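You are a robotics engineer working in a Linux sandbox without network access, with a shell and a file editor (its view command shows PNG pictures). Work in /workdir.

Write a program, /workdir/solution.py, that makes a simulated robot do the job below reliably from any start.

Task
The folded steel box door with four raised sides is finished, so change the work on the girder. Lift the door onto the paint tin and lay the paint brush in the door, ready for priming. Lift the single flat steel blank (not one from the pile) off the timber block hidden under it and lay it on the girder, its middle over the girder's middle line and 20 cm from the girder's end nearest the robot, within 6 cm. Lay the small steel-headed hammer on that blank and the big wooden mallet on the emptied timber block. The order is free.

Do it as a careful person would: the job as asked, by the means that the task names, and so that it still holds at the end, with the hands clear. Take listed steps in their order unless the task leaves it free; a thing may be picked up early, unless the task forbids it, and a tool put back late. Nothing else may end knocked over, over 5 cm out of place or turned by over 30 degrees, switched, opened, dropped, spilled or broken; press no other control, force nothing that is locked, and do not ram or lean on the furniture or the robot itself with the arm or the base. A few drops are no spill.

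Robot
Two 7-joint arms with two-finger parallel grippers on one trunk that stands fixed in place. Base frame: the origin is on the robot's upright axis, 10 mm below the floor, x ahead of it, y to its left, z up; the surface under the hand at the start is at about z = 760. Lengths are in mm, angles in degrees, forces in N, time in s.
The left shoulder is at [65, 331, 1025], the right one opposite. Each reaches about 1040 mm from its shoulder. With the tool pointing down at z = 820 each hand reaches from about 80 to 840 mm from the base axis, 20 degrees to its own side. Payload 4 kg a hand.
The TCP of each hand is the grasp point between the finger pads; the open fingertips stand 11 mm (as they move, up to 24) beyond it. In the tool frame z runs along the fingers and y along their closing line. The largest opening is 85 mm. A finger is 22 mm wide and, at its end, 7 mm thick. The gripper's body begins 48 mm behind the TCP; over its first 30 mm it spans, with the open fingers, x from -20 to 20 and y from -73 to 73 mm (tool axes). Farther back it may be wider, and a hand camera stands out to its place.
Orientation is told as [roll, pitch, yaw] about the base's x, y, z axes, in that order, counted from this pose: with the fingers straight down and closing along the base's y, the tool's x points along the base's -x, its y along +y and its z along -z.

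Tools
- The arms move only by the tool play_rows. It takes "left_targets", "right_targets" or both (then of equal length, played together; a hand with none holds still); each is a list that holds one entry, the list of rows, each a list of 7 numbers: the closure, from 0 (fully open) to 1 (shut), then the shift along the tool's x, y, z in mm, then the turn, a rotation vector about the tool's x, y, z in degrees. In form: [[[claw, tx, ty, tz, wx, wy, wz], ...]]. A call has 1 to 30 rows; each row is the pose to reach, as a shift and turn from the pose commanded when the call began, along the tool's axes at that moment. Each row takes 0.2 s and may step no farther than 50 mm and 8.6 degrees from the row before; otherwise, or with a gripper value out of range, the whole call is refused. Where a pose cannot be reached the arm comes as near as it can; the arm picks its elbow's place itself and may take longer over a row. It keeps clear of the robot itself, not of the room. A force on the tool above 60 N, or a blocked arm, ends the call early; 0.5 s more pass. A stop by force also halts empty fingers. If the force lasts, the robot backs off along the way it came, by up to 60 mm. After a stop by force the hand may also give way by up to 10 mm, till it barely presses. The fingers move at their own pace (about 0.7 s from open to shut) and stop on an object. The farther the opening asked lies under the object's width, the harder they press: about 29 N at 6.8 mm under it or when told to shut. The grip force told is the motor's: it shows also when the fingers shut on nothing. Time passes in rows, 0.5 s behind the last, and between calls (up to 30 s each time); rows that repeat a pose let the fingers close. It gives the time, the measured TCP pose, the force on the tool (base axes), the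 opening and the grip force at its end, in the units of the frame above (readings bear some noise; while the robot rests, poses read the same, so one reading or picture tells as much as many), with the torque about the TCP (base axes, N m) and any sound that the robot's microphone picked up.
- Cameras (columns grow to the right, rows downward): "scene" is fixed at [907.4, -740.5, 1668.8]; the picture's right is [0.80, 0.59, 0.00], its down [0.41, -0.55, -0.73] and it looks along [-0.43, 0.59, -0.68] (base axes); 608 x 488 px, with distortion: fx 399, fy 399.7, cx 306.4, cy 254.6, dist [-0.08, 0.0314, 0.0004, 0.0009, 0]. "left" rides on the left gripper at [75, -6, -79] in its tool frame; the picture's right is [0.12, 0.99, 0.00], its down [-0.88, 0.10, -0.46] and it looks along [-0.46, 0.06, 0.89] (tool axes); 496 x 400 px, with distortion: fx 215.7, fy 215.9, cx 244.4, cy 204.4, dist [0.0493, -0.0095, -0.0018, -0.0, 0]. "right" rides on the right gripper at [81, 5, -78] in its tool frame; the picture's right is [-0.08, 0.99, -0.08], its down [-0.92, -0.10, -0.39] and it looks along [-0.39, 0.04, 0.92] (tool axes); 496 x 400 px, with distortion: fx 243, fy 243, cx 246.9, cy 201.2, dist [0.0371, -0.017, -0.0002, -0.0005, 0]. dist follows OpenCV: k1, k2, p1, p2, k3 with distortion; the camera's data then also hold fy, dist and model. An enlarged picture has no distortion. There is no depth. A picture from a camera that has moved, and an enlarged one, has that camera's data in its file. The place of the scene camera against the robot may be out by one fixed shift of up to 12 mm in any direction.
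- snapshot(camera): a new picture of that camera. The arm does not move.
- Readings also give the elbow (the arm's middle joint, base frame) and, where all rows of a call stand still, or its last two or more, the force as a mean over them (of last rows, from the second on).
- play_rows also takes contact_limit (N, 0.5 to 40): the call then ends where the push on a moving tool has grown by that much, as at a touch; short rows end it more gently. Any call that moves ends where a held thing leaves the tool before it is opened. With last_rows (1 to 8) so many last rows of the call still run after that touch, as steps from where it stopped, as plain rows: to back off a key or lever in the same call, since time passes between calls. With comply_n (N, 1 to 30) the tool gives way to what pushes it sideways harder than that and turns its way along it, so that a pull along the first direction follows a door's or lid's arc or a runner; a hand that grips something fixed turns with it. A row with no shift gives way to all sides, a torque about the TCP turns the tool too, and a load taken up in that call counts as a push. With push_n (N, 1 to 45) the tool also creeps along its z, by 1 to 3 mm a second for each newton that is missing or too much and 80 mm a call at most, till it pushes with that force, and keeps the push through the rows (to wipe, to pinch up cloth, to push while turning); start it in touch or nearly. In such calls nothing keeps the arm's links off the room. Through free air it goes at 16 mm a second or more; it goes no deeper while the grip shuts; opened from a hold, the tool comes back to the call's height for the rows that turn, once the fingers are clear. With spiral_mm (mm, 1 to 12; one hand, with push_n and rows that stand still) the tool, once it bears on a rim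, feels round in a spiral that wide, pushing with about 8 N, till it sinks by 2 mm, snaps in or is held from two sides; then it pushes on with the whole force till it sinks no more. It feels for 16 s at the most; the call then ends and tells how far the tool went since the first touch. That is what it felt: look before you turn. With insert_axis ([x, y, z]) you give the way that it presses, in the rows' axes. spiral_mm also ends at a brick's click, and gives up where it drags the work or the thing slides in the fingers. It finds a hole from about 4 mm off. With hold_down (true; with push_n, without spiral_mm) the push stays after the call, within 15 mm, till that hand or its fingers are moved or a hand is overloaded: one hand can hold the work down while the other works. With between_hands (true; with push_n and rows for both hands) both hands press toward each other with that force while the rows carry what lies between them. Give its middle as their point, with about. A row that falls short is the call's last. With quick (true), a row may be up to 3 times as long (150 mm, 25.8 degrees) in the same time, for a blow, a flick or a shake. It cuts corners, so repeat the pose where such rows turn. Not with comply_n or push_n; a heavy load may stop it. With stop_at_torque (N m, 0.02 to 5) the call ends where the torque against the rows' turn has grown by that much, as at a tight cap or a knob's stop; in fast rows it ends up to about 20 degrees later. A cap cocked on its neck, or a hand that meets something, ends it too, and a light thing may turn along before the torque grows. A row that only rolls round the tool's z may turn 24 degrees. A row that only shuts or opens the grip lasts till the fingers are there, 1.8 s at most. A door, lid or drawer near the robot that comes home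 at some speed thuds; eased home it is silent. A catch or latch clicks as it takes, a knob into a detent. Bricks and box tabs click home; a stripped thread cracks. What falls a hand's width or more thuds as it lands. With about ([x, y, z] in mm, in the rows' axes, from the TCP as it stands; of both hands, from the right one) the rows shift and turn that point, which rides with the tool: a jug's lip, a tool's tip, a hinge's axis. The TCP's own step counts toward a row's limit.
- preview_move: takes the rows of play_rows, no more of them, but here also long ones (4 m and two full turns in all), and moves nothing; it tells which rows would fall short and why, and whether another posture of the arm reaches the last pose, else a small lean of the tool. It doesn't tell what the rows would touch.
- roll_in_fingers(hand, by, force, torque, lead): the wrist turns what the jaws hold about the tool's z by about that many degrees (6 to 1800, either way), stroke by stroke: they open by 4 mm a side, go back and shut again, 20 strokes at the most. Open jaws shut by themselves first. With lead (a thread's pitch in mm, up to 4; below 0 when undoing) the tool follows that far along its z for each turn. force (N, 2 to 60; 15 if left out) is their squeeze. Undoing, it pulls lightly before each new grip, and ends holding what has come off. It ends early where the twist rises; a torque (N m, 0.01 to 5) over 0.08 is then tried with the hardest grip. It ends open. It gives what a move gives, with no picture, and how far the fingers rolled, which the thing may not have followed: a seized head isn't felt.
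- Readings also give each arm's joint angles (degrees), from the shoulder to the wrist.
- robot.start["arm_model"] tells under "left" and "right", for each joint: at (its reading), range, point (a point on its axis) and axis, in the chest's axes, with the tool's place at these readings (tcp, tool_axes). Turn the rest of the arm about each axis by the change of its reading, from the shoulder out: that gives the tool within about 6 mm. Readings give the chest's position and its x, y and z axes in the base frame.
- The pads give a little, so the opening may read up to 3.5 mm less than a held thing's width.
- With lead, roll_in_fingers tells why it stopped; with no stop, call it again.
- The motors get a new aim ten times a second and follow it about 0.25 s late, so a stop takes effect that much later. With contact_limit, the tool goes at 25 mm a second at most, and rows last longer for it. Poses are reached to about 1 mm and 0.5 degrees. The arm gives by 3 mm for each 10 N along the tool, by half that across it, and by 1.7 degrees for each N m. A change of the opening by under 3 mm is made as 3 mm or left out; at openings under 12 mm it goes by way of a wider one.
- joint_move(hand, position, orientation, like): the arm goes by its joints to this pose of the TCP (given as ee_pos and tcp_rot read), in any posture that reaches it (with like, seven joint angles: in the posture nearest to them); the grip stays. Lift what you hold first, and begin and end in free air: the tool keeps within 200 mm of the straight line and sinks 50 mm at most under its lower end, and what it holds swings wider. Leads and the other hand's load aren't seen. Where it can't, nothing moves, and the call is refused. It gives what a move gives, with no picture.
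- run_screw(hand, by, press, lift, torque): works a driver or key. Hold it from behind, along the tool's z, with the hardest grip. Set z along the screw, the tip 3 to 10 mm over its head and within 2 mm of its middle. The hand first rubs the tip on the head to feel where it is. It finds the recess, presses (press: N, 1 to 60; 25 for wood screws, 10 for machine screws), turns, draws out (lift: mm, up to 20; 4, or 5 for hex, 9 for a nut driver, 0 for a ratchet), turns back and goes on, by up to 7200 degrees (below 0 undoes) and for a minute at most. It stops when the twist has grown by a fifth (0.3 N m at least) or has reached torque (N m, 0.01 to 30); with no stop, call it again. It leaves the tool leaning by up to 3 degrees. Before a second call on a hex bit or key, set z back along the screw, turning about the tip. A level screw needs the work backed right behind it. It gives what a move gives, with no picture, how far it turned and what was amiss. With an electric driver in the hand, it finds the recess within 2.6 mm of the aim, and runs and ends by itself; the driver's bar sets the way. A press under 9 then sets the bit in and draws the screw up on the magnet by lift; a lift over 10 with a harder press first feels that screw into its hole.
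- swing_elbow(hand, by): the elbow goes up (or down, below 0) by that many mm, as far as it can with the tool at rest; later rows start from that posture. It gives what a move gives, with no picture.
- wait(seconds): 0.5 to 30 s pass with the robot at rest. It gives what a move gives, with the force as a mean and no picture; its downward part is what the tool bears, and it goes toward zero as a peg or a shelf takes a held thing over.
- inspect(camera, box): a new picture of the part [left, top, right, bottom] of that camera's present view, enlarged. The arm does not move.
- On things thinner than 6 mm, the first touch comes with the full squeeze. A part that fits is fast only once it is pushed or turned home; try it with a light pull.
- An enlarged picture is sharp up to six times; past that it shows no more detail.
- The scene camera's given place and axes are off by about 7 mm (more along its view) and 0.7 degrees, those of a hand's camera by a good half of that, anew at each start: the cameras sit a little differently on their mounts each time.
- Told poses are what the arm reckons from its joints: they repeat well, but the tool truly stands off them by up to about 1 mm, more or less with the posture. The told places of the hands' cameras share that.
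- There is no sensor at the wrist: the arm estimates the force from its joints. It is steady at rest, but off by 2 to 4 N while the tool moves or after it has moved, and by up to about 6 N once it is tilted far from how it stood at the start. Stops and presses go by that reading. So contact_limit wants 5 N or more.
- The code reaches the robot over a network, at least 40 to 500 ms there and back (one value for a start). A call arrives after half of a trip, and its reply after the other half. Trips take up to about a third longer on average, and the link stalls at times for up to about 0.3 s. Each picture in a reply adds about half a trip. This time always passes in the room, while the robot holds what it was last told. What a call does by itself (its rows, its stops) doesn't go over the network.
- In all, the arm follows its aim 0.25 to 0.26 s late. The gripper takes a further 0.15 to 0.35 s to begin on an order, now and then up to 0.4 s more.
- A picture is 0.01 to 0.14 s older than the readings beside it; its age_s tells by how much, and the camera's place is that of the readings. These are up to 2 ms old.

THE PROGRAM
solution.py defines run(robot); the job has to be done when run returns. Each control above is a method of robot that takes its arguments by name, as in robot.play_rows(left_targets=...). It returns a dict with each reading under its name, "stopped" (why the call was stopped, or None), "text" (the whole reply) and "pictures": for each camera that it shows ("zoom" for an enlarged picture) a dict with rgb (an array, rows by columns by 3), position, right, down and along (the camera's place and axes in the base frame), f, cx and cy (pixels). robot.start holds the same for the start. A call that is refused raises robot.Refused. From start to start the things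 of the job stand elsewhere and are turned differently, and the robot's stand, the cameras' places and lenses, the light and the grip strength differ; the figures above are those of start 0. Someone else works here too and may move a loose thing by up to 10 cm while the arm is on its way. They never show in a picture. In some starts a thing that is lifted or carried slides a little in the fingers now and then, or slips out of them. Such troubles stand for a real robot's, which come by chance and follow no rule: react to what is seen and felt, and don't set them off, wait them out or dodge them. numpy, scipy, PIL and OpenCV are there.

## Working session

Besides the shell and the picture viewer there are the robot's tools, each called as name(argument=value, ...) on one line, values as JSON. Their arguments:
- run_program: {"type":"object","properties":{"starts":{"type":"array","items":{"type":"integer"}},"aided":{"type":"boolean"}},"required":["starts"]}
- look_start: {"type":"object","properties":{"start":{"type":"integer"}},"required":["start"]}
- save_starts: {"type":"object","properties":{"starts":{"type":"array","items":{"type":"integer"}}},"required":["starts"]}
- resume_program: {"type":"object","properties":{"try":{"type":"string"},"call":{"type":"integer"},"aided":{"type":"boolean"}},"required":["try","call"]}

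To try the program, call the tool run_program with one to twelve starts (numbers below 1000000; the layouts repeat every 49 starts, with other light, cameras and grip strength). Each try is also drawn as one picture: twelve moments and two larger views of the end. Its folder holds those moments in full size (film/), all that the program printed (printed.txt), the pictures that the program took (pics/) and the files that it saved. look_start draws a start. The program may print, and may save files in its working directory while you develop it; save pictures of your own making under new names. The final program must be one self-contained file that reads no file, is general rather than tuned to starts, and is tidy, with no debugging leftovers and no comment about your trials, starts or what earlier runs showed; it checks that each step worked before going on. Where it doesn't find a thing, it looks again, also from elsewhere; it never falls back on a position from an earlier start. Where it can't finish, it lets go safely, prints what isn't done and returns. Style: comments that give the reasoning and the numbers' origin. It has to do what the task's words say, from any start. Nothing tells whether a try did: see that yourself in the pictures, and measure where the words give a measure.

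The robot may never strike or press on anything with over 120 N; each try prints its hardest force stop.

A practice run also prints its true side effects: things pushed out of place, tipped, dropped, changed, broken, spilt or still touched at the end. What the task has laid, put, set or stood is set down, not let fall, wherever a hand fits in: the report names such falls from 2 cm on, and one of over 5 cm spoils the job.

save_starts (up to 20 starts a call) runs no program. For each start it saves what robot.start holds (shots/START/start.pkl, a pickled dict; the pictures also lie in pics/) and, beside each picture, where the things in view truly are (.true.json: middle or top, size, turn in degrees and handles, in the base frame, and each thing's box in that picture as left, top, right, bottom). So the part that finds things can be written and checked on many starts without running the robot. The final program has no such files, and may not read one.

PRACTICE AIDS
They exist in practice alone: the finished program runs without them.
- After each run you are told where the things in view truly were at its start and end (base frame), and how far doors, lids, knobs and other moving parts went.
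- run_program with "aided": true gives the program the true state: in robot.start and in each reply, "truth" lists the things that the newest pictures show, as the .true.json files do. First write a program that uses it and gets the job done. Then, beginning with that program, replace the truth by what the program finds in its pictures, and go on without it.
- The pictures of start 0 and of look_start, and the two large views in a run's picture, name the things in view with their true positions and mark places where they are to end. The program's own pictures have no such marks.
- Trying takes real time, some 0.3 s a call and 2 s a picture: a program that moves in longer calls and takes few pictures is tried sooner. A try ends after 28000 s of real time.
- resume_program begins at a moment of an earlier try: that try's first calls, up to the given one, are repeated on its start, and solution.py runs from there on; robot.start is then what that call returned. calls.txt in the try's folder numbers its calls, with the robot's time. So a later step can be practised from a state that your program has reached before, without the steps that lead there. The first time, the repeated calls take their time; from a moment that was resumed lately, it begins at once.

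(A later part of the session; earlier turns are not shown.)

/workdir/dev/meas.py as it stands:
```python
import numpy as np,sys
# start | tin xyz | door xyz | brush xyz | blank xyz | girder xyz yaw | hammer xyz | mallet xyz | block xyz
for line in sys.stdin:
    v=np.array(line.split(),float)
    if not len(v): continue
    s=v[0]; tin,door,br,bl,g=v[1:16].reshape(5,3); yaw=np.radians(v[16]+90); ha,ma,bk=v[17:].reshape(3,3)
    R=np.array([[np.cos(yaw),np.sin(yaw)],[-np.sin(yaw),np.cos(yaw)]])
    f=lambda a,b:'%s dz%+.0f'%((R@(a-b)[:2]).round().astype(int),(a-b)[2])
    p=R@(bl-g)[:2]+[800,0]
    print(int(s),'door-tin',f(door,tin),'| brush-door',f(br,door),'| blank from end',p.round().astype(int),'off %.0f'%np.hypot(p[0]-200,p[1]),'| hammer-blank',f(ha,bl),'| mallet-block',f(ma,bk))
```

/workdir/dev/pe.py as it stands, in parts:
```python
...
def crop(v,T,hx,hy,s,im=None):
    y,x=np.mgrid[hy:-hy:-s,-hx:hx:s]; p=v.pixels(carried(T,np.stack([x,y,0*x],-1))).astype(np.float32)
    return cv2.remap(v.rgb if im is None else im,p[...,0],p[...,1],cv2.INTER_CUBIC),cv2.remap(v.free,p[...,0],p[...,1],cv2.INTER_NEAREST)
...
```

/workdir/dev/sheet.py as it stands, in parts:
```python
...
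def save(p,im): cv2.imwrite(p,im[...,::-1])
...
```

run_program(starts=[2991,2993,2994,2995,2997,2999,3002,3003,3006,3007,3010,3014])

```text
start 2991: the program ran to its end; ended at 599 s after 228 calls; force stops 0; side effects: none; picture: runs/040_start2991/film.png
truly, at the start (base frame, mm): folded box door middle [624.0, -62.0, 937.0], turned -96.0 degrees; paint tin middle [715.0, -453.0, 839.0], turned 170.0 degrees; paint brush middle [274.0, -88.0, 768.0], turned 79.0 degrees; sheet metal blank middle [565.0, 326.0, 937.0], turned -96.0 degrees; steel girder middle [1256.0, -126.0, 848.0], turned -96.0 degrees; ball-pein hammer middle [460.0, -447.0, 771.0], turned 68.0 degrees; wooden mallet middle [327.0, 260.0, 791.0], turned -96.0 degrees; timber block middle [565.0, 326.0, 848.0], turned -96.0 degrees; right side hem of the seventh blank middle [545.0, 137.0, 937.0], turned to 0.0 degrees (shut 0.0, open 90.0); right side flange of the seventh blank middle [548.0, 166.0, 937.0], turned to 0.0 degrees (shut 0.0, open 90.0); lock end hem of the folded box door middle [457.0, -44.0, 978.0], turned to 172.0 degrees (shut 0.0, open 90.0); lock end flange of the folded box door middle [456.0, -44.0, 960.0], turned to 90.0 degrees (shut 0.0, open 90.0); lock end flange of the seventh blank middle [375.0, 346.0, 937.0], turned to 0.0 degrees (shut 0.0, open 90.0); left side hem of the folded box door middle [639.0, 75.0, 978.0], turned to 172.0 degrees (shut 0.0, open 90.0); lock end hem of the seventh blank middle [346.0, 349.0, 937.0], turned to 0.0 degrees (shut 0.0, open 90.0); right side hem of the folded box door middle [610.0, -199.0, 978.0], turned to 172.0 degrees (shut 0.0, open 90.0)
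truly, at the end (base frame, mm): folded box door middle [715.0, -453.0, 918.0], turned -96.0 degrees; paint brush middle [714.0, -453.0, 927.0], turned 114.0 degrees; sheet metal blank middle [681.0, -55.0, 937.0], turned -108.0 degrees; steel girder middle [1256.0, -126.0, 848.0], turned -96.0 degrees; ball-pein hammer middle [683.0, -87.0, 949.0], turned 69.0 degrees; wooden mallet middle [477.0, 330.0, 957.0], turned -14.0 degrees; timber block middle [565.0, 326.0, 848.0], turned -96.0 degrees; lock end hem of the folded box door middle [548.0, -435.0, 959.0], turned to 172.0 degrees (shut 0.0, open 90.0); lock end flange of the folded box door middle [547.0, -435.0, 941.0], turned to 90.0 degrees (shut 0.0, open 90.0); right side hem of the folded box door middle [700.0, -590.0, 959.0], turned to 172.1 degrees (shut 0.0, open 90.0); right side flange of the folded box door middle [700.0, -591.0, 941.0], turned to 90.0 degrees (shut 0.0, open 90.0)
truly, parts that move: right side hem of the seventh blank turns from 0 (shut) to 90 (open) degrees: 0 at the start, 0 to 0 on the way, -0 at the end; right side flange of the seventh blank turns from 0 (shut) to 90 (open) degrees: 0 at the start, 0 to 0 on the way, -0 at the end; lock end hem of the folded box door turns from 0 (shut) to 90 (open) degrees: 172 at the start, 172 to 172 on the way, 172 at the end; lock end flange of the folded box door turns from 0 (shut) to 90 (open) degrees: 90 at the start, 90 to 90 on the way, 90 at the end; lock end flange of the seventh blank turns from 0 (shut) to 90 (open) degrees: 0 at the start, 0 to 0 on the way, 0 at the end; left side hem of the folded box door turns from 0 (shut) to 90 (open) degrees: 172 at the start, 172 to 172.1 on the way, 172.1 at the end; lock end hem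 of the seventh blank turns from 0 (shut) to 90 (open) degrees: 0 at the start, 0 to 0 on the way, 0 at the end; right side hem of the folded box door turns from 0 (shut) to 90 (open) degrees: 172 at the start, 172 to 172.1 on the way, 172.1 at the end
While moving the hammer: the hammer is no longer where it was seen.
All five things are seen in their places.

start 2993: the program ran to its end; ended at 626 s after 222 calls; force stops 0; side effects: none; picture: runs/040_start2993/film.png
truly, at the start (base frame, mm): folded box door middle [756.0, -63.0, 925.0], turned -92.0 degrees; paint tin middle [769.0, -494.0, 826.0], turned -3.0 degrees; paint brush middle [368.0, -140.0, 756.0], turned 115.0 degrees; sheet metal blank middle [668.0, 319.0, 925.0], turned -92.0 degrees; steel girder middle [1391.0, -79.0, 836.0], turned -92.0 degrees; ball-pein hammer middle [417.0, -490.0, 759.0], turned -146.0 degrees; wooden mallet middle [291.0, 238.0, 779.0], turned -93.0 degrees; timber block middle [668.0, 319.0, 836.0], turned -92.0 degrees; lock end hem of the folded box door middle [588.0, -58.0, 965.0], turned to 172.0 degrees (shut 0.0, open 90.0); lock end flange of the folded box door middle [588.0, -58.0, 948.0], turned to 90.0 degrees (shut 0.0, open 90.0); lock end hem of the seventh blank middle [448.0, 326.0, 925.0], turned to 0.0 degrees (shut 0.0, open 90.0); lock end flange of the seventh blank middle [477.0, 325.0, 925.0], turned to 0.0 degrees (shut 0.0, open 90.0); right side hem of the seventh blank middle [662.0, 129.0, 925.0], turned to 0.0 degrees (shut 0.0, open 90.0); right side flange of the seventh blank middle [663.0, 158.0, 925.0], turned to 0.0 degrees (shut 0.0, open 90.0)
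truly, at the end (base frame, mm): folded box door middle [770.0, -495.0, 906.0], turned -116.0 degrees; paint brush middle [767.0, -493.0, 915.0], turned 140.0 degrees; sheet metal blank middle [792.0, -61.0, 925.0], turned -88.0 degrees; steel girder middle [1391.0, -79.0, 836.0], turned -92.0 degrees; ball-pein hammer middle [780.0, -50.0, 937.0], turned -152.0 degrees; wooden mallet middle [581.0, 315.0, 944.0], turned -9.0 degrees; timber block middle [668.0, 319.0, 836.0], turned -92.0 degrees; lock end hem of the folded box door middle [618.0, -423.0, 946.0], turned to 172.0 degrees (shut 0.0, open 90.0); lock end flange of the folded box door middle [617.0, -422.0, 929.0], turned to 90.0 degrees (shut 0.0, open 90.0); right side hem of the folded box door middle [711.0, -620.0, 946.0], turned to 172.1 degrees (shut 0.0, open 90.0)
truly, parts that move: lock end hem of the folded box door turns from 0 (shut) to 90 (open) degrees: 172 at the start, 172 to 172 on the way, 172 at the end; lock end flange of the folded box door turns from 0 (shut) to 90 (open) degrees: 90 at the start, 90 to 90 on the way, 90 at the end; lock end hem of the seventh blank turns from 0 (shut) to 90 (open) degrees: 0 at the start, 0 to 0 on the way, -0 at the end; lock end flange of the seventh blank turns from 0 (shut) to 90 (open) degrees: 0 at the start, 0 to 0 on the way, -0 at the end; right side hem of the seventh blank turns from 0 (shut) to 90 (open) degrees: 0 at the start, 0 to 0 on the way, -0 at the end; right side flange of the seventh blank turns from 0 (shut) to 90 (open) degrees: 0 at the start, 0 to 0 on the way, 0 at the end; left side flange of the seventh blank turns from 0 (shut) to 90 (open) degrees: -0 at the start, -0 to -0 on the way, 0 at the end; left side hem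 of the seventh blank turns from 0 (shut) to 90 (open) degrees: -0 at the start, -0 to -0 on the way, -0 at the end
All five things are seen in their places.

start 2994: the program ran to its end; ended at 618 s after 222 calls; force stops 0; side effects: none; picture: runs/040_start2994/film.png
truly, at the start (base frame, mm): folded box door middle [667.0, -1.0, 935.0], turned -93.0 degrees; paint tin middle [816.0, -435.0, 837.0], turned 122.0 degrees; paint brush middle [377.0, 5.0, 766.0], turned -165.0 degrees; sheet metal blank middle [585.0, 383.0, 935.0], turned -93.0 degrees; steel girder middle [1301.0, -28.0, 846.0], turned -93.0 degrees; ball-pein hammer middle [456.0, -297.0, 769.0], turned -135.0 degrees; wooden mallet middle [350.0, 315.0, 789.0], turned -93.0 degrees; timber block middle [585.0, 383.0, 846.0], turned -93.0 degrees; right side hem of the seventh blank middle [576.0, 192.0, 935.0], turned to 0.0 degrees (shut 0.0, open 90.0); lock end hem of the folded box door middle [499.0, 7.0, 975.0], turned to 172.0 degrees (shut 0.0, open 90.0); right side flange of the seventh blank middle [578.0, 221.0, 935.0], turned to 0.0 degrees (shut 0.0, open 90.0); lock end flange of the folded box door middle [498.0, 7.0, 958.0], turned to 90.0 degrees (shut 0.0, open 90.0); lock end flange of the seventh blank middle [394.0, 392.0, 935.0], turned to 0.0 degrees (shut 0.0, open 90.0); lock end hem of the seventh blank middle [365.0, 393.0, 935.0], turned to 0.0 degrees (shut 0.0, open 90.0); left side hem of the folded box door middle [674.0, 136.0, 975.0], turned to 172.0 degrees (shut 0.0, open 90.0); left side flange of the folded box door middle [674.0, 137.0, 958.0], turned to 90.0 degrees (shut 0.0, open 90.0)
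truly, at the end (base frame, mm): folded box door middle [817.0, -435.0, 916.0], turned -117.0 degrees; paint tin middle [816.0, -435.0, 837.0], turned 122.0 degrees; paint brush middle [816.0, -436.0, 925.0], turned 168.0 degrees; sheet metal blank middle [691.0, -9.0, 935.0], turned -81.0 degrees; steel girder middle [1301.0, -28.0, 846.0], turned -93.0 degrees; ball-pein hammer middle [690.0, 11.0, 947.0], turned -153.0 degrees; wooden mallet middle [500.0, 382.0, 955.0], turned -11.0 degrees; timber block middle [585.0, 383.0, 846.0], turned -93.0 degrees; lock end hem of the folded box door middle [667.0, -359.0, 956.0], turned to 172.0 degrees (shut 0.0, open 90.0); lock end flange of the folded box door middle [666.0, -358.0, 939.0], turned to 90.0 degrees (shut 0.0, open 90.0)
truly, parts that move: right side hem of the seventh blank turns from 0 (shut) to 90 (open) degrees: 0 at the start, 0 to 0 on the way, -0 at the end; lock end hem of the folded box door turns from 0 (shut) to 90 (open) degrees: 172 at the start, 172 to 172 on the way, 172 at the end; right side flange of the seventh blank turns from 0 (shut) to 90 (open) degrees: 0 at the start, 0 to 0 on the way, 0 at the end; lock end flange of the folded box door turns from 0 (shut) to 90 (open) degrees: 90 at the start, 90 to 90 on the way, 90 at the end; lock end flange of the seventh blank turns from 0 (shut) to 90 (open) degrees: 0 at the start, 0 to 0 on the way, -0 at the end; lock end hem of the seventh blank turns from 0 (shut) to 90 (open) degrees: 0 at the start, 0 to 0 on the way, -0 at the end; left side hem of the folded box door turns from 0 (shut) to 90 (open) degrees: 172 at the start, 172 to 172.1 on the way, 172.1 at the end; left side flange of the folded box door turns from 0 (shut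) to 90 (open) degrees: 90 at the start, 89.9 to 90 on the way, 89.9 at the end
All five things are seen in their places.

start 2995: the program ran to its end; ended at 631 s after 224 calls; force stops 0; side effects: none; picture: runs/040_start2995/film.png
truly, at the start (base frame, mm): folded box door middle [657.0, 231.0, 936.0], turned -88.0 degrees; paint tin middle [654.0, -298.0, 838.0], turned 19.0 degrees; paint brush middle [306.0, 226.0, 767.0], turned 151.0 degrees; sheet metal blank middle [544.0, 607.0, 936.0], turned -88.0 degrees; steel girder middle [1291.0, 257.0, 847.0], turned -88.0 degrees; ball-pein hammer middle [298.0, -395.0, 770.0], turned 76.0 degrees; wooden mallet middle [334.0, 507.0, 790.0], turned -96.0 degrees; timber block middle [544.0, 607.0, 847.0], turned -88.0 degrees; lock end hem of the folded box door middle [489.0, 225.0, 976.0], turned to 172.0 degrees (shut 0.0, open 90.0); lock end flange of the folded box door middle [488.0, 225.0, 959.0], turned to 90.0 degrees (shut 0.0, open 90.0); right side hem of the seventh blank middle [550.0, 417.0, 936.0], turned to 0.0 degrees (shut 0.0, open 90.0); right side flange of the seventh blank middle [549.0, 446.0, 936.0], turned to 0.0 degrees (shut 0.0, open 90.0); lock end flange of the seventh blank middle [352.0, 600.0, 936.0], turned to 0.0 degrees (shut 0.0, open 90.0); lock end hem of the seventh blank middle [323.0, 599.0, 936.0], turned to 0.0 degrees (shut 0.0, open 90.0); left side hem of the folded box door middle [652.0, 369.0, 976.0], turned to 172.0 degrees (shut 0.0, open 90.0); left side flange of the folded box door middle [652.0, 370.0, 959.0], turned to 90.0 degrees (shut 0.0, open 90.0)
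truly, at the end (base frame, mm): folded box door middle [655.0, -298.0, 917.0], turned -88.0 degrees; paint tin middle [654.0, -298.0, 838.0], turned 19.0 degrees; paint brush middle [614.0, -298.0, 926.0], turned 77.0 degrees; sheet metal blank middle [695.0, 225.0, 936.0], turned -88.0 degrees; steel girder middle [1291.0, 257.0, 847.0], turned -88.0 degrees; ball-pein hammer middle [699.0, 214.0, 948.0], turned 107.0 degrees; wooden mallet middle [457.0, 598.0, 956.0], turned -6.0 degrees; timber block middle [544.0, 607.0, 847.0], turned -88.0 degrees; lock end hem of the folded box door middle [487.0, -303.0, 957.0], turned to 172.0 degrees (shut 0.0, open 90.0); lock end flange of the folded box door middle [486.0, -303.0, 940.0], turned to 90.0 degrees (shut 0.0, open 90.0); right side hem of the folded box door middle [660.0, -435.0, 957.0], turned to 172.0 degrees (shut 0.0, open 90.0); lock end hem of the seventh blank middle [474.0, 217.0, 936.0], turned to -0.0 degrees (shut 0.0, open 90.0); right side flange of the folded box door middle [660.0, -436.0, 940.0], turned to 90.0 degrees (shut 0.0, open 90.0); lock end flange of the seventh blank middle [503.0, 218.0, 936.0], turned to -0.0 degrees (shut 0.0, open 90.0); left side hem of the seventh blank middle [688.0, 415.0, 936.0], turned to -0.0 degrees (shut 0.0, open 90.0); left side flange of the seventh blank middle [689.0, 386.0, 936.0], turned to -0.0 degrees (shut 0.0, open 90.0)
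truly, parts that move: lock end hem of the folded box door turns from 0 (shut) to 90 (open) degrees: 172 at the start, 172 to 172 on the way, 172 at the end; lock end flange of the folded box door turns from 0 (shut) to 90 (open) degrees: 90 at the start, 90 to 90 on the way, 90 at the end; right side hem of the seventh blank turns from 0 (shut) to 90 (open) degrees: 0 at the start, 0 to 0 on the way, -0 at the end; right side flange of the seventh blank turns from 0 (shut) to 90 (open) degrees: 0 at the start, 0 to 0 on the way, -0 at the end; lock end flange of the seventh blank turns from 0 (shut) to 90 (open) degrees: 0 at the start, 0 to 0 on the way, -0 at the end; lock end hem of the seventh blank turns from 0 (shut) to 90 (open) degrees: 0 at the start, 0 to 0 on the way, -0 at the end; left side hem of the folded box door turns from 0 (shut) to 90 (open) degrees: 172 at the start, 172 to 172 on the way, 172 at the end; left side flange of the folded box door turns from 0 (shut) to 90 (open) degrees: 90 at the start, 90 to 90 on the way, 90 at the end
While moving the hammer: the hammer is no longer where it was seen.
All five things are seen in their places.

start 2997: the program ran to its end; ended at 676 s after 216 calls; force stops 0; side effects: none; picture: runs/040_start2997/film.png
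truly, at the start (base frame, mm): folded box door middle [750.0, 68.0, 936.0], turned -84.0 degrees; paint tin middle [852.0, -309.0, 837.0], turned 26.0 degrees; paint brush middle [442.0, -20.0, 767.0], turned -39.0 degrees; sheet metal blank middle [613.0, 436.0, 936.0], turned -84.0 degrees; steel girder middle [1382.0, 134.0, 847.0], turned -84.0 degrees; ball-pein hammer middle [536.0, -486.0, 770.0], turned 41.0 degrees; wooden mallet middle [368.0, 449.0, 790.0], turned -87.0 degrees; timber block middle [613.0, 436.0, 847.0], turned -84.0 degrees; lock end hem of the seventh blank middle [393.0, 414.0, 936.0], turned to 0.0 degrees (shut 0.0, open 90.0); lock end flange of the seventh blank middle [422.0, 417.0, 936.0], turned to 0.0 degrees (shut 0.0, open 90.0); lock end hem of the folded box door middle [583.0, 51.0, 976.0], turned to 172.0 degrees (shut 0.0, open 90.0); right side hem of the seventh blank middle [632.0, 247.0, 936.0], turned to 0.0 degrees (shut 0.0, open 90.0); lock end flange of the folded box door middle [582.0, 51.0, 958.0], turned to 90.0 degrees (shut 0.0, open 90.0); right side flange of the seventh blank middle [629.0, 276.0, 936.0], turned to 0.0 degrees (shut 0.0, open 90.0); left side hem of the folded box door middle [736.0, 205.0, 976.0], turned to 172.0 degrees (shut 0.0, open 90.0); left side flange of the folded box door middle [736.0, 205.0, 959.0], turned to 90.0 degrees (shut 0.0, open 90.0)
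truly, at the end (base frame, mm): folded box door middle [852.0, -308.0, 917.0], turned -84.0 degrees; paint brush middle [851.0, -309.0, 926.0], turned 20.0 degrees; sheet metal blank middle [780.0, 71.0, 936.0], turned -77.0 degrees; steel girder middle [1382.0, 134.0, 847.0], turned -84.0 degrees; ball-pein hammer middle [766.0, 61.0, 948.0], turned 36.0 degrees; wooden mallet middle [523.0, 423.0, 955.0], turned -2.0 degrees; timber block middle [613.0, 436.0, 847.0], turned -84.0 degrees
truly, parts that move: lock end hem of the seventh blank turns from 0 (shut) to 90 (open) degrees: 0 at the start, 0 to 0 on the way, -0 at the end; lock end flange of the seventh blank turns from 0 (shut) to 90 (open) degrees: 0 at the start, 0 to 0 on the way, -0 at the end; lock end hem of the folded box door turns from 0 (shut) to 90 (open) degrees: 172 at the start, 172 to 172 on the way, 172 at the end; right side hem of the seventh blank turns from 0 (shut) to 90 (open) degrees: 0 at the start, 0 to 0 on the way, -0 at the end; lock end flange of the folded box door turns from 0 (shut) to 90 (open) degrees: 90 at the start, 90 to 90 on the way, 90 at the end; right side flange of the seventh blank turns from 0 (shut) to 90 (open) degrees: 0 at the start, 0 to 0 on the way, 0 at the end; left side hem of the folded box door turns from 0 (shut) to 90 (open) degrees: 172 at the start, 172 to 172.1 on the way, 172.1 at the end; left side flange of the folded box door turns from 0 (shut) to 90 (open) degrees: 90 at the start, 90 to 90 on the way, 90 at the end
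All five things are seen in their places.

start 2999: the program ran to its end; ended at 596 s after 219 calls; force stops 0; side effects: none; picture: runs/040_start2999/film.png
truly, at the start (base frame, mm): folded box door middle [712.0, 116.0, 926.0], turned -94.0 degrees; paint tin middle [782.0, -386.0, 828.0], turned 67.0 degrees; paint brush middle [479.0, 52.0, 757.0], turned 89.0 degrees; sheet metal blank middle [638.0, 502.0, 926.0], turned -94.0 degrees; steel girder middle [1345.0, 76.0, 837.0], turned -94.0 degrees; ball-pein hammer middle [473.0, -264.0, 760.0], turned -32.0 degrees; wooden mallet middle [397.0, 437.0, 780.0], turned -90.0 degrees; timber block middle [638.0, 502.0, 837.0], turned -94.0 degrees; lock end flange of the seventh blank middle [447.0, 515.0, 926.0], turned to 0.0 degrees (shut 0.0, open 90.0); lock end hem of the seventh blank middle [417.0, 517.0, 926.0], turned to 0.0 degrees (shut 0.0, open 90.0); right side flange of the seventh blank middle [627.0, 341.0, 926.0], turned to 0.0 degrees (shut 0.0, open 90.0); right side hem of the seventh blank middle [625.0, 312.0, 926.0], turned to 0.0 degrees (shut 0.0, open 90.0); lock end hem of the folded box door middle [544.0, 127.0, 966.0], turned to 172.0 degrees (shut 0.0, open 90.0); lock end flange of the folded box door middle [543.0, 127.0, 949.0], turned to 90.0 degrees (shut 0.0, open 90.0); left side hem of the folded box door middle [721.0, 253.0, 966.0], turned to 172.0 degrees (shut 0.0, open 90.0); left side flange of the folded box door middle [721.0, 254.0, 949.0], turned to 90.0 degrees (shut 0.0, open 90.0)
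truly, at the end (base frame, mm): folded box door middle [785.0, -388.0, 907.0], turned -118.0 degrees; paint brush middle [784.0, -387.0, 916.0], turned 47.0 degrees; sheet metal blank middle [746.0, 117.0, 926.0], turned -89.0 degrees; steel girder middle [1345.0, 76.0, 837.0], turned -94.0 degrees; ball-pein hammer middle [759.0, 125.0, 938.0], turned -34.0 degrees; wooden mallet middle [551.0, 503.0, 946.0], turned -12.0 degrees; timber block middle [638.0, 502.0, 837.0], turned -94.0 degrees; lock end hem of the folded box door middle [637.0, -308.0, 947.0], turned to 172.0 degrees (shut 0.0, open 90.0); lock end flange of the folded box door middle [636.0, -308.0, 930.0], turned to 90.0 degrees (shut 0.0, open 90.0); right side hem of the folded box door middle [720.0, -509.0, 947.0], turned to 172.0 degrees (shut 0.0, open 90.0); right side flange of the folded box door middle [720.0, -510.0, 930.0], turned to 90.0 degrees (shut 0.0, open 90.0)
truly, parts that move: lock end flange of the seventh blank turns from 0 (shut) to 90 (open) degrees: 0 at the start, 0 to 0 on the way, -0 at the end; lock end hem of the seventh blank turns from 0 (shut) to 90 (open) degrees: 0 at the start, 0 to 0 on the way, -0 at the end; right side flange of the seventh blank turns from 0 (shut) to 90 (open) degrees: 0 at the start, 0 to 0 on the way, 0 at the end; right side hem of the seventh blank turns from 0 (shut) to 90 (open) degrees: 0 at the start, 0 to 0 on the way, -0 at the end; lock end hem of the folded box door turns from 0 (shut) to 90 (open) degrees: 172 at the start, 172 to 172 on the way, 172 at the end; lock end flange of the folded box door turns from 0 (shut) to 90 (open) degrees: 90 at the start, 90 to 90 on the way, 90 at the end; left side hem of the folded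 box door turns from 0 (shut) to 90 (open) degrees: 172 at the start, 172 to 172 on the way, 172 at the end; left side flange of the folded box door turns from 0 (shut) to 90 (open) degrees: 90 at the start, 90 to 90 on the way, 90 at the end
All five things are seen in their places.

start 3002: the program ran to its end; ended at 644 s after 229 calls; force stops 0; side effects: none; picture: runs/040_start3002/film.png
truly, at the start (base frame, mm): folded box door middle [713.0, 41.0, 919.0], turned -94.0 degrees; paint tin middle [739.0, -403.0, 821.0], turned 42.0 degrees; paint brush middle [378.0, 42.0, 750.0], turned -47.0 degrees; sheet metal blank middle [638.0, 426.0, 919.0], turned -94.0 degrees; steel girder middle [1347.0, 4.0, 830.0], turned -94.0 degrees; ball-pein hammer middle [395.0, -492.0, 753.0], turned 83.0 degrees; wooden mallet middle [437.0, 499.0, 773.0], turned -96.0 degrees; timber block middle [638.0, 426.0, 830.0], turned -94.0 degrees; lock end hem of the folded box door middle [546.0, 52.0, 960.0], turned to 172.0 degrees (shut 0.0, open 90.0); lock end flange of the folded box door middle [545.0, 52.0, 942.0], turned to 90.0 degrees (shut 0.0, open 90.0); lock end hem of the seventh blank middle [418.0, 440.0, 919.0], turned to 0.0 degrees (shut 0.0, open 90.0); right side hem of the folded box door middle [705.0, -96.0, 960.0], turned to 172.0 degrees (shut 0.0, open 90.0); lock end flange of the seventh blank middle [447.0, 439.0, 919.0], turned to 0.0 degrees (shut 0.0, open 90.0); right side flange of the folded box door middle [705.0, -97.0, 942.0], turned to 90.0 degrees (shut 0.0, open 90.0); right side hem of the seventh blank middle [626.0, 236.0, 919.0], turned to 0.0 degrees (shut 0.0, open 90.0); right side flange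 of the seventh blank middle [628.0, 265.0, 919.0], turned to 0.0 degrees (shut 0.0, open 90.0)
truly, at the end (base frame, mm): folded box door middle [743.0, -403.0, 900.0], turned -111.0 degrees; paint tin middle [739.0, -403.0, 821.0], turned 42.0 degrees; paint brush middle [740.0, -404.0, 909.0], turned 9.0 degrees; sheet metal blank middle [745.0, 38.0, 919.0], turned -94.0 degrees; steel girder middle [1347.0, 4.0, 830.0], turned -94.0 degrees; ball-pein hammer middle [734.0, 53.0, 931.0], turned -154.0 degrees; wooden mallet middle [547.0, 425.0, 938.0], turned -12.0 degrees; timber block middle [638.0, 426.0, 830.0], turned -94.0 degrees; lock end hem of the folded box door middle [585.0, -344.0, 941.0], turned to 172.0 degrees (shut 0.0, open 90.0); lock end flange of the folded box door middle [585.0, -344.0, 923.0], turned to 90.0 degrees (shut 0.0, open 90.0); right side hem of the folded box door middle [694.0, -532.0, 941.0], turned to 172.1 degrees (shut 0.0, open 90.0); right side flange of the folded box door middle [694.0, -533.0, 923.0], turned to 90.0 degrees (shut 0.0, open 90.0)
truly, parts that move: lock end hem of the folded box door turns from 0 (shut) to 90 (open) degrees: 172 at the start, 172 to 172 on the way, 172 at the end; lock end flange of the folded box door turns from 0 (shut) to 90 (open) degrees: 90 at the start, 90 to 90 on the way, 90 at the end; lock end hem of the seventh blank turns from 0 (shut) to 90 (open) degrees: 0 at the start, 0 to 0 on the way, -0 at the end; right side hem of the folded box door turns from 0 (shut) to 90 (open) degrees: 172 at the start, 172 to 172.1 on the way, 172.1 at the end; lock end flange of the seventh blank turns from 0 (shut) to 90 (open) degrees: 0 at the start, 0 to 0 on the way, -0 at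 the end; right side flange of the folded box door turns from 0 (shut) to 90 (open) degrees: 90 at the start, 90 to 90 on the way, 90 at the end; right side hem of the seventh blank turns from 0 (shut) to 90 (open) degrees: 0 at the start, 0 to 0 on the way, -0 at the end; right side flange of the seventh blank turns from 0 (shut) to 90 (open) degrees: 0 at the start, 0 to 0 on the way, 0 at the end
While moving the brush: it slipped out of the fingers.
All five things are seen in their places.

start 3003: the program ran to its end; ended at 617 s after 215 calls; force stops 0; side effects: none; picture: runs/040_start3003/film.png
truly, at the start (base frame, mm): folded box door middle [775.0, -5.0, 922.0], turned -89.0 degrees; paint tin middle [819.0, -366.0, 823.0], turned -164.0 degrees; paint brush middle [358.0, -227.0, 752.0], turned 25.0 degrees; sheet metal blank middle [668.0, 372.0, 922.0], turned -89.0 degrees; steel girder middle [1410.0, 9.0, 833.0], turned -89.0 degrees; ball-pein hammer middle [497.0, -430.0, 756.0], turned 152.0 degrees; wooden mallet middle [359.0, 54.0, 776.0], turned 73.0 degrees; timber block middle [668.0, 372.0, 833.0], turned -89.0 degrees; lock end hem of the folded box door middle [607.0, -8.0, 962.0], turned to 172.0 degrees (shut 0.0, open 90.0); lock end flange of the folded box door middle [606.0, -8.0, 944.0], turned to 90.0 degrees (shut 0.0, open 90.0); lock end hem of the seventh blank middle [447.0, 369.0, 922.0], turned to 0.0 degrees (shut 0.0, open 90.0); lock end flange of the seventh blank middle [477.0, 369.0, 922.0], turned to 0.0 degrees (shut 0.0, open 90.0); right side hem of the folded box door middle [777.0, -143.0, 962.0], turned to 172.0 degrees (shut 0.0, open 90.0); right side flange of the folded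 box door middle [777.0, -144.0, 944.0], turned to 90.0 degrees (shut 0.0, open 90.0); right side hem of the seventh blank middle [672.0, 182.0, 922.0], turned to 0.0 degrees (shut 0.0, open 90.0); right side flange of the seventh blank middle [671.0, 211.0, 922.0], turned to 0.0 degrees (shut 0.0, open 90.0)
truly, at the end (base frame, mm): folded box door middle [820.0, -367.0, 903.0], turned -89.0 degrees; paint brush middle [778.0, -371.0, 912.0], turned -134.0 degrees; sheet metal blank middle [816.0, -12.0, 922.0], turned -90.0 degrees; steel girder middle [1410.0, 9.0, 833.0], turned -89.0 degrees; ball-pein hammer middle [828.0, -10.0, 934.0], turned 151.0 degrees; wooden mallet middle [581.0, 375.0, 941.0], turned 9.0 degrees; timber block middle [668.0, 372.0, 833.0], turned -89.0 degrees; lock end hem of the folded box door middle [652.0, -371.0, 943.0], turned to 172.0 degrees (shut 0.0, open 90.0); lock end flange of the folded box door middle [651.0, -371.0, 925.0], turned to 90.0 degrees (shut 0.0, open 90.0)
truly, parts that move: lock end hem of the folded box door turns from 0 (shut) to 90 (open) degrees: 172 at the start, 172 to 172 on the way, 172 at the end; lock end flange of the folded box door turns from 0 (shut) to 90 (open) degrees: 90 at the start, 90 to 90 on the way, 90 at the end; lock end hem of the seventh blank turns from 0 (shut) to 90 (open) degrees: 0 at the start, 0 to 0 on the way, -0 at the end; lock end flange of the seventh blank turns from 0 (shut) to 90 (open) degrees: 0 at the start, 0 to 0 on the way, -0 at the end; right side hem of the folded box door turns from 0 (shut) to 90 (open) degrees: 172 at the start, 172 to 172.1 on the way, 172.1 at the end; right side flange of the folded box door turns from 0 (shut) to 90 (open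) degrees: 90 at the start, 90 to 90 on the way, 90 at the end; right side hem of the seventh blank turns from 0 (shut) to 90 (open) degrees: 0 at the start, 0 to 0 on the way, -0 at the end; right side flange of the seventh blank turns from 0 (shut) to 90 (open) degrees: 0 at the start, 0 to 0 on the way, 0 at the end
All five things are seen in their places.

start 3006: the program ran to its end; ended at 616 s after 215 calls; force stops 0; side effects: none; picture: runs/040_start3006/film.png
truly, at the start (base frame, mm): folded box door middle [695.0, 190.0, 919.0], turned -91.0 degrees; paint tin middle [693.0, -190.0, 820.0], turned -110.0 degrees; paint brush middle [363.0, 139.0, 750.0], turned 14.0 degrees; sheet metal blank middle [605.0, 572.0, 919.0], turned -91.0 degrees; steel girder middle [1330.0, 178.0, 830.0], turned -91.0 degrees; ball-pein hammer middle [350.0, -106.0, 753.0], turned -100.0 degrees; wooden mallet middle [376.0, 501.0, 773.0], turned -96.0 degrees; timber block middle [605.0, 572.0, 830.0], turned -91.0 degrees; lock end flange of the seventh blank middle [413.0, 577.0, 919.0], turned to 0.0 degrees (shut 0.0, open 90.0); lock end hem of the seventh blank middle [384.0, 578.0, 919.0], turned to 0.0 degrees (shut 0.0, open 90.0); lock end hem of the folded box door middle [527.0, 195.0, 959.0], turned to 172.0 degrees (shut 0.0, open 90.0); lock end flange of the folded box door middle [526.0, 195.0, 941.0], turned to 90.0 degrees (shut 0.0, open 90.0); right side flange of the seventh blank middle [601.0, 411.0, 919.0], turned to 0.0 degrees (shut 0.0, open 90.0); right side hem of the seventh blank middle [600.0, 382.0, 919.0], turned to 0.0 degrees (shut 0.0, open 90.0); right side hem of the folded box door middle [692.0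, 53.0, 959.0], turned to 172.0 degrees (shut 0.0, open 90.0); right side flange of the folded box door middle [692.0, 52.0, 942.0], turned to 90.0 degrees (shut 0.0, open 90.0)
truly, at the end (base frame, mm): folded box door middle [693.0, -191.0, 900.0], turned -100.0 degrees; paint tin middle [693.0, -190.0, 820.0], turned -110.0 degrees; paint brush middle [692.0, -193.0, 909.0], turned 4.0 degrees; sheet metal blank middle [729.0, 185.0, 919.0], turned -99.0 degrees; steel girder middle [1330.0, 178.0, 830.0], turned -91.0 degrees; ball-pein hammer middle [711.0, 204.0, 931.0], turned -32.0 degrees; wooden mallet middle [513.0, 569.0, 938.0], turned -10.0 degrees; timber block middle [605.0, 572.0, 830.0], turned -91.0 degrees; lock end hem of the seventh blank middle [510.0, 218.0, 919.0], turned to -0.0 degrees (shut 0.0, open 90.0); lock end flange of the seventh blank middle [539.0, 214.0, 919.0], turned to -0.0 degrees (shut 0.0, open 90.0); right side hem of the folded box door middle [670.0, -327.0, 940.0], turned to 172.1 degrees (shut 0.0, open 90.0); right side flange of the folded box door middle [669.0, -328.0, 923.0], turned to 90.0 degrees (shut 0.0, open 90.0)
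truly, parts that move: lock end flange of the seventh blank turns from 0 (shut) to 90 (open) degrees: 0 at the start, 0 to 0 on the way, -0 at the end; lock end hem of the seventh blank turns from 0 (shut) to 90 (open) degrees: 0 at the start, 0 to 0 on the way, -0 at the end; lock end hem of the folded box door turns from 0 (shut) to 90 (open) degrees: 172 at the start, 172 to 172 on the way, 172 at the end; lock end flange of the folded box door turns from 0 (shut) to 90 (open) degrees: 90 at the start, 90 to 90 on the way, 90 at the end; right side flange of the seventh blank turns from 0 (shut) to 90 (open) degrees: 0 at the start, 0 to 0 on the way, -0 at the end; right side hem of the seventh blank turns from 0 (shut) to 90 (open) degrees: 0 at the start, 0 to 0 on the way, -0 at the end; right side hem of the folded box door turns from 0 (shut) to 90 (open) degrees: 172 at the start, 172 to 172.1 on the way, 172.1 at the end; right side flange of the folded box door turns from 0 (shut) to 90 (open) degrees: 90 at the start, 90 to 90 on the way, 90 at the end
All five things are seen in their places.

start 3007: the program ran to its end; ended at 586 s after 217 calls; force stops 0; side effects: none; picture: runs/040_start3007/film.png
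truly, at the start (base frame, mm): folded box door middle [706.0, -20.0, 931.0], turned -92.0 degrees; paint tin middle [668.0, -480.0, 832.0], turned 51.0 degrees; paint brush middle [401.0, -76.0, 762.0], turned -49.0 degrees; sheet metal blank middle [619.0, 362.0, 931.0], turned -92.0 degrees; steel girder middle [1341.0, -38.0, 842.0], turned -92.0 degrees; ball-pein hammer middle [392.0, -438.0, 765.0], turned 89.0 degrees; wooden mallet middle [337.0, 329.0, 785.0], turned -106.0 degrees; timber block middle [619.0, 362.0, 842.0], turned -92.0 degrees; lock end hem of the folded box door middle [538.0, -15.0, 971.0], turned to 172.0 degrees (shut 0.0, open 90.0); lock end flange of the folded box door middle [537.0, -15.0, 954.0], turned to 90.0 degrees (shut 0.0, open 90.0); lock end flange of the seventh blank middle [427.0, 369.0, 931.0], turned to 0.0 degrees (shut 0.0, open 90.0); lock end hem of the seventh blank middle [398.0, 370.0, 931.0], turned to 0.0 degrees (shut 0.0, open 90.0); right side flange of the seventh blank middle [613.0, 201.0, 931.0], turned to 0.0 degrees (shut 0.0, open 90.0); right side hem of the seventh blank middle [612.0, 172.0, 931.0], turned to 0.0 degrees (shut 0.0, open 90.0); right side hem of the folded box door middle [702.0, -158.0, 971.0], turned to 172.0 degrees (shut 0.0, open 90.0); right side flange of the folded box door middle [701.0, -159.0, 954.0], turned to 90.0 degrees (shut 0.0, open 90.0)
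truly, at the end (base frame, mm): folded box door middle [672.0, -484.0, 912.0], turned -133.0 degrees; paint tin middle [668.0, -480.0, 832.0], turned 51.0 degrees; paint brush middle [671.0, -482.0, 921.0], turned -43.0 degrees; sheet metal blank middle [735.0, -19.0, 931.0], turned -88.0 degrees; steel girder middle [1341.0, -38.0, 842.0], turned -92.0 degrees; ball-pein hammer middle [732.0, -16.0, 943.0], turned 178.0 degrees; wooden mallet middle [535.0, 359.0, 951.0], turned -10.0 degrees; timber block middle [619.0, 362.0, 842.0], turned -92.0 degrees; right side hem of the folded box door middle [579.0, -585.0, 952.0], turned to 172.0 degrees (shut 0.0, open 90.0); lock end hem of the folded box door middle [549.0, -370.0, 952.0], turned to 172.0 degrees (shut 0.0, open 90.0); right side flange of the folded box door middle [578.0, -586.0, 935.0], turned to 90.0 degrees (shut 0.0, open 90.0); lock end flange of the folded box door middle [548.0, -370.0, 935.0], turned to 90.0 degrees (shut 0.0, open 90.0)
truly, parts that move: lock end hem of the folded box door turns from 0 (shut) to 90 (open) degrees: 172 at the start, 172 to 172 on the way, 172 at the end; lock end flange of the folded box door turns from 0 (shut) to 90 (open) degrees: 90 at the start, 90 to 90 on the way, 90 at the end; lock end flange of the seventh blank turns from 0 (shut) to 90 (open) degrees: 0 at the start, 0 to 0 on the way, -0 at the end; lock end hem of the seventh blank turns from 0 (shut) to 90 (open) degrees: 0 at the start, 0 to 0 on the way, -0 at the end; right side flange of the seventh blank turns from 0 (shut) to 90 (open) degrees: 0 at the start, 0 to 0 on the way, -0 at the end; right side hem of the seventh blank turns from 0 (shut) to 90 (open) degrees: 0 at the start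, 0 to 0 on the way, -0 at the end; right side hem of the folded box door turns from 0 (shut) to 90 (open) degrees: 172 at the start, 172 to 172 on the way, 172 at the end; right side flange of the folded box door turns from 0 (shut) to 90 (open) degrees: 90 at the start, 90 to 90 on the way, 90 at the end
All five things are seen in their places.

start 3010: the program ran to its end; ended at 728 s after 250 calls; force stops 0; side effects: none; picture: runs/040_start3010/film.png
truly, at the start (base frame, mm): folded box door middle [790.0, -13.0, 933.0], turned -87.0 degrees; paint tin middle [784.0, -495.0, 834.0], turned 121.0 degrees; paint brush middle [373.0, -238.0, 764.0], turned -128.0 degrees; sheet metal blank middle [673.0, 362.0, 933.0], turned -87.0 degrees; steel girder middle [1424.0, 19.0, 844.0], turned -87.0 degrees; ball-pein hammer middle [500.0, -423.0, 767.0], turned 176.0 degrees; wooden mallet middle [371.0, 271.0, 787.0], turned -67.0 degrees; timber block middle [673.0, 362.0, 844.0], turned -87.0 degrees; lock end hem of the seventh blank middle [452.0, 352.0, 933.0], turned to 0.0 degrees (shut 0.0, open 90.0); lock end flange of the seventh blank middle [482.0, 353.0, 933.0], turned to 0.0 degrees (shut 0.0, open 90.0); lock end hem of the folded box door middle [622.0, -20.0, 973.0], turned to 172.0 degrees (shut 0.0, open 90.0); right side hem of the seventh blank middle [682.0, 172.0, 933.0], turned to 0.0 degrees (shut 0.0, open 90.0); right side flange of the seventh blank middle [680.0, 201.0, 933.0], turned to 0.0 degrees (shut 0.0, open 90.0); lock end flange of the folded box door middle [621.0, -20.0, 955.0], turned to 90.0 degrees (shut 0.0, open 90.0); left side hem of the folded box door middle [784.0, 125.0, 973.0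], turned to 172.0 degrees (shut 0.0, open 90.0); left side flange of the folded box door middle [784.0, 126.0, 956.0], turned to 90.0 degrees (shut 0.0, open 90.0)
truly, at the end (base frame, mm): folded box door middle [779.0, -492.0, 914.0], turned -118.0 degrees; paint tin middle [784.0, -495.0, 834.0], turned 121.0 degrees; paint brush middle [777.0, -493.0, 923.0], turned -74.0 degrees; sheet metal blank middle [829.0, -10.0, 933.0], turned -87.0 degrees; steel girder middle [1424.0, 19.0, 844.0], turned -87.0 degrees; ball-pein hammer middle [806.0, -1.0, 945.0], turned -28.0 degrees; wooden mallet middle [585.0, 352.0, 952.0], turned -5.0 degrees; timber block middle [673.0, 362.0, 844.0], turned -87.0 degrees; lock end hem of the folded box door middle [631.0, -412.0, 954.0], turned to 172.0 degrees (shut 0.0, open 90.0); lock end flange of the folded box door middle [630.0, -412.0, 936.0], turned to 90.0 degrees (shut 0.0, open 90.0); right side hem of the folded box door middle [714.0, -613.0, 954.0], turned to 172.1 degrees (shut 0.0, open 90.0)
truly, parts that move: lock end hem of the seventh blank turns from 0 (shut) to 90 (open) degrees: 0 at the start, 0 to 0 on the way, -0 at the end; lock end flange of the seventh blank turns from 0 (shut) to 90 (open) degrees: 0 at the start, 0 to 0 on the way, -0 at the end; lock end hem of the folded box door turns from 0 (shut) to 90 (open) degrees: 172 at the start, 172 to 172 on the way, 172 at the end; right side hem of the seventh blank turns from 0 (shut) to 90 (open) degrees: 0 at the start, 0 to 0 on the way, -0 at the end; right side flange of the seventh blank turns from 0 (shut) to 90 (open) degrees: 0 at the start, 0 to 0 on the way, 0 at the end; lock end flange of the folded box door turns from 0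 (shut) to 90 (open) degrees: 90 at the start, 90 to 90 on the way, 90 at the end; left side hem of the folded box door turns from 0 (shut) to 90 (open) degrees: 172 at the start, 172 to 172.1 on the way, 172.1 at the end; left side flange of the folded box door turns from 0 (shut) to 90 (open) degrees: 90 at the start, 90 to 90 on the way, 90 at the end
All five things are seen in their places.

start 3014: the program ran to its end; ended at 569 s after 218 calls; force stops 0; side effects: none; picture: runs/040_start3014/film.png
truly, at the start (base frame, mm): folded box door middle [688.0, 49.0, 933.0], turned -84.0 degrees; paint tin middle [777.0, -507.0, 835.0], turned 60.0 degrees; paint brush middle [490.0, -217.0, 764.0], turned 112.0 degrees; sheet metal blank middle [548.0, 415.0, 933.0], turned -84.0 degrees; steel girder middle [1319.0, 121.0, 844.0], turned -84.0 degrees; ball-pein hammer middle [363.0, -429.0, 767.0], turned -77.0 degrees; wooden mallet middle [319.0, 310.0, 788.0], turned -80.0 degrees; timber block middle [548.0, 415.0, 844.0], turned -84.0 degrees; lock end hem of the folded box door middle [521.0, 31.0, 974.0], turned to 172.0 degrees (shut 0.0, open 90.0); lock end flange of the folded box door middle [520.0, 31.0, 956.0], turned to 90.0 degrees (shut 0.0, open 90.0); right side hem of the seventh blank middle [568.0, 226.0, 933.0], turned to 0.0 degrees (shut 0.0, open 90.0); right side flange of the seventh blank middle [565.0, 255.0, 933.0], turned to 0.0 degrees (shut 0.0, open 90.0); lock end hem of the seventh blank middle [328.0, 392.0, 933.0], turned to 0.0 degrees (shut 0.0, open 90.0); lock end flange of the seventh blank middle [357.0, 395.0, 933.0], turned to 0.0 degrees (shut 0.0, open 90.0); left side hem of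 the folded box door middle [673.0, 186.0, 974.0], turned to 172.0 degrees (shut 0.0, open 90.0); left side flange of the folded box door middle [673.0, 187.0, 956.0], turned to 90.0 degrees (shut 0.0, open 90.0)
truly, at the end (base frame, mm): folded box door middle [776.0, -508.0, 914.0], turned -116.0 degrees; paint tin middle [777.0, -507.0, 835.0], turned 60.0 degrees; paint brush middle [774.0, -508.0, 923.0], turned 19.0 degrees; sheet metal blank middle [736.0, 69.0, 933.0], turned -99.0 degrees; steel girder middle [1319.0, 121.0, 844.0], turned -84.0 degrees; ball-pein hammer middle [742.0, 74.0, 946.0], turned -54.0 degrees; wooden mallet middle [463.0, 402.0, 953.0], turned -2.0 degrees; timber block middle [548.0, 415.0, 844.0], turned -84.0 degrees; lock end hem of the folded box door middle [624.0, -436.0, 955.0], turned to 172.0 degrees (shut 0.0, open 90.0); lock end flange of the folded box door middle [623.0, -435.0, 937.0], turned to 90.0 degrees (shut 0.0, open 90.0); right side hem of the folded box door middle [716.0, -632.0, 955.0], turned to 172.1 degrees (shut 0.0, open 90.0)
truly, parts that move: lock end hem of the folded box door turns from 0 (shut) to 90 (open) degrees: 172 at the start, 172 to 172 on the way, 172 at the end; lock end flange of the folded box door turns from 0 (shut) to 90 (open) degrees: 90 at the start, 90 to 90 on the way, 90 at the end; right side hem of the seventh blank turns from 0 (shut) to 90 (open) degrees: 0 at the start, 0 to 0 on the way, -0 at the end; right side flange of the seventh blank turns from 0 (shut) to 90 (open) degrees: 0 at the start, 0 to 0 on the way, 0 at the end; lock end hem of the seventh blank turns from 0 (shut) to 90 (open) degrees: 0 at the start, 0 to 0 on the way, -0 at the end; lock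 end flange of the seventh blank turns from 0 (shut) to 90 (open) degrees: 0 at the start, 0 to 0 on the way, 0 at the end; left side hem of the folded box door turns from 0 (shut) to 90 (open) degrees: 172 at the start, 172 to 172.1 on the way, 172.1 at the end; left side flange of the folded box door turns from 0 (shut) to 90 (open) degrees: 90 at the start, 90 to 90 on the way, 90 at the end
All five things are seen in their places.
```

```bash
cd /workdir && python3 dev/meas.py <<'E'
2991 715 -453 839 715 -453 918 714 -453 927 681 -55 937 1256 -126 848 -96 683 -87 949 477 330 957 565 326 848
2993 769 -494 826 770 -495 906 767 -493 915 792 -61 925 1391 -79 836 -92 780 -50 937 581 315 944 668 319 836
2994 816 -435 837 817 -435 916 816 -436 925 691 -9 935 1301 -28 846 -93 690 11 947 500 382 955 585 383 846
2995 654 -298 838 655 -298 917 614 -298 926 695 225 936 1291 257 847 -88 699 214 948 457 598 956 544 607 847
2997 852 -309 837 852 -308 917 851 -309 926 780 71 936 1382 134 847 -84 766 61 948 523 423 955 613 436 847
2999 782 -386 828 785 -388 907 784 -387 916 746 117 926 1345 76 837 -94 759 125 938 551 503 946 638 502 837
3002 739 -403 821 743 -403 900 740 -404 909 745 38 919 1347 4 830 -94 734 53 931 547 425 938 638 426 830
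3003 819 -366 823 820 -367 903 778 -371 912 816 -12 922 1410 9 833 -89 828 -10 934 581 375 941 668 372 833
3006 693 -190 820 693 -191 900 692 -193 909 729 185 919 1330 178 830 -91 711 204 931 513 569 938 605 572 830
3007 668 -480 832 672 -484 912 671 -482 921 735 -19 931 1341 -38 842 -92 732 -16 943 535 359 951 619 362 842
3010 784 -495 834 779 -492 914 777 -493 923 829 -10 933 1424 19 844 -87 806 -1 945 585 352 952 673 362 844
3014 777 -507 835 776 -508 914 774 -508 923 736 69 933 1319 121 844 -84 742 74 946 463 402 953 548 415 844
E
echo; sed -n 28,75p runs/040_start3002/calls.txt | tr '\n' ';'; echo; ls runs/040_start3002/film; cmp solution.py runs/040_start3002/solution.py && echo same
python3 - <<'E'
from PIL import Image, ImageDraw
import glob,os
ds=sorted(glob.glob('/workdir/runs/040_start*'))
W,H=498,400
M=Image.new('RGB',(4*W,3*H))
for i,d in enumerate(ds):
    im=Image.open(d+'/film.png').convert('RGB').crop((71,600,569,1000))
    ImageDraw.Draw(im).text((4,4),d[-4:],fill=(255,255,255))
    M.paste(im,((i%4)*W,(i//4)*H))
M.save('/workdir/dev/ends040.png')
E
```

```text
2991 door-tin [0 0] dz+79 | brush-door [-1  0] dz+9 | blank from end [221  11] off 23 | hammer-blank [  5 -32] dz+12 | mallet-block [-88  -5] dz+109
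2993 door-tin [ 1 -1] dz+80 | brush-door [-3  2] dz+9 | blank from end [201  -3] off 3 | hammer-blank [-12  11] dz+12 | mallet-block [-87  -7] dz+108
2994 door-tin [1 0] dz+79 | brush-door [-1 -1] dz+9 | blank from end [190 -13] off 16 | hammer-blank [-2 20] dz+12 | mallet-block [-85  -5] dz+109
2995 door-tin [1 0] dz+79 | brush-door [-41   1] dz+9 | blank from end [203 -11] off 12 | hammer-blank [  4 -11] dz+12 | mallet-block [-87  -6] dz+109
2997 door-tin [0 1] dz+80 | brush-door [-1 -1] dz+9 | blank from end [195   0] off 5 | hammer-blank [-15  -8] dz+12 | mallet-block [-91  -4] dz+108
2999 door-tin [ 3 -2] dz+79 | brush-door [-1  1] dz+9 | blank from end [200  -1] off 1 | hammer-blank [12  9] dz+12 | mallet-block [-87  -5] dz+109
3002 door-tin [4 0] dz+79 | brush-door [-3 -1] dz+9 | blank from end [197  -8] off 9 | hammer-blank [-12  14] dz+12 | mallet-block [-91  -7] dz+108
3003 door-tin [ 1 -1] dz+80 | brush-door [-42  -3] dz+9 | blank from end [206 -11] off 12 | hammer-blank [12  2] dz+12 | mallet-block [-87   5] dz+108
3006 door-tin [ 0 -1] dz+80 | brush-door [-1 -2] dz+9 | blank from end [199  -3] off 4 | hammer-blank [-18  19] dz+12 | mallet-block [-92  -5] dz+108
3007 door-tin [ 4 -4] dz+80 | brush-door [-1  2] dz+9 | blank from end [194  -2] off 7 | hammer-blank [-3  3] dz+12 | mallet-block [-84  -6] dz+109
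3010 door-tin [-5  3] dz+80 | brush-door [-2 -1] dz+9 | blank from end [204   2] off 5 | hammer-blank [-22  10] dz+12 | mallet-block [-88  -5] dz+108
3014 door-tin [-1 -1] dz+79 | brush-door [-2  0] dz+9 | blank from end [215   9] off 17 | hammer-blank [6 4] dz+13 | mallet-block [-86  -4] dz+109

28 64.5 s joint_move;29 64.7 s snapshot;30 84.3 s joint_move;31 89.2 s joint_move;32 93.4 s joint_move;33 94.9 s play_rows;34 95.9 s play_rows;35 96.1 s snapshot;36 107.1 s play_rows;37 107.3 s snapshot;38 110.8 s play_rows;39 112.6 s play_rows;40 115.7 s play_rows;41 117.3 s play_rows;42 119.8 s play_rows;43 123.0 s joint_move;44 123.2 s snapshot;45 126.8 s joint_move;46 126.9 s snapshot;47 130.7 s joint_move;48 132.2 s play_rows;49 133.2 s play_rows;50 133.4 s snapshot;51 144.6 s play_rows;52 144.7 s snapshot;53 148.2 s play_rows;54 150.1 s play_rows;55 156.8 s play_rows;56 158.3 s play_rows;57 162.5 s play_rows;58 162.7 s snapshot;59 166.0 s play_rows;60 172.4 s play_rows;61 174.1 s play_rows;62 177.1 s play_rows;63 179.0 s play_rows;64 180.4 s play_rows;65 182.5 s joint_move;66 182.7 s snapshot;67 187.7 s joint_move;68 189.5 s joint_move;69 189.6 s snapshot;70 192.9 s joint_move;71 193.1 s snapshot;72 197.9 s joint_move;73 201.6 s joint_move;74 201.8 s snapshot;75 219.5 s joint_move;
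00_0s.png
01_32s.png
02_55s.png
03_107s.png
04_145s.png
05_177s.png
06_234s.png
07_278s.png
08_355s.png
09_443s.png
10_524s.png
11_644s.png
same
```

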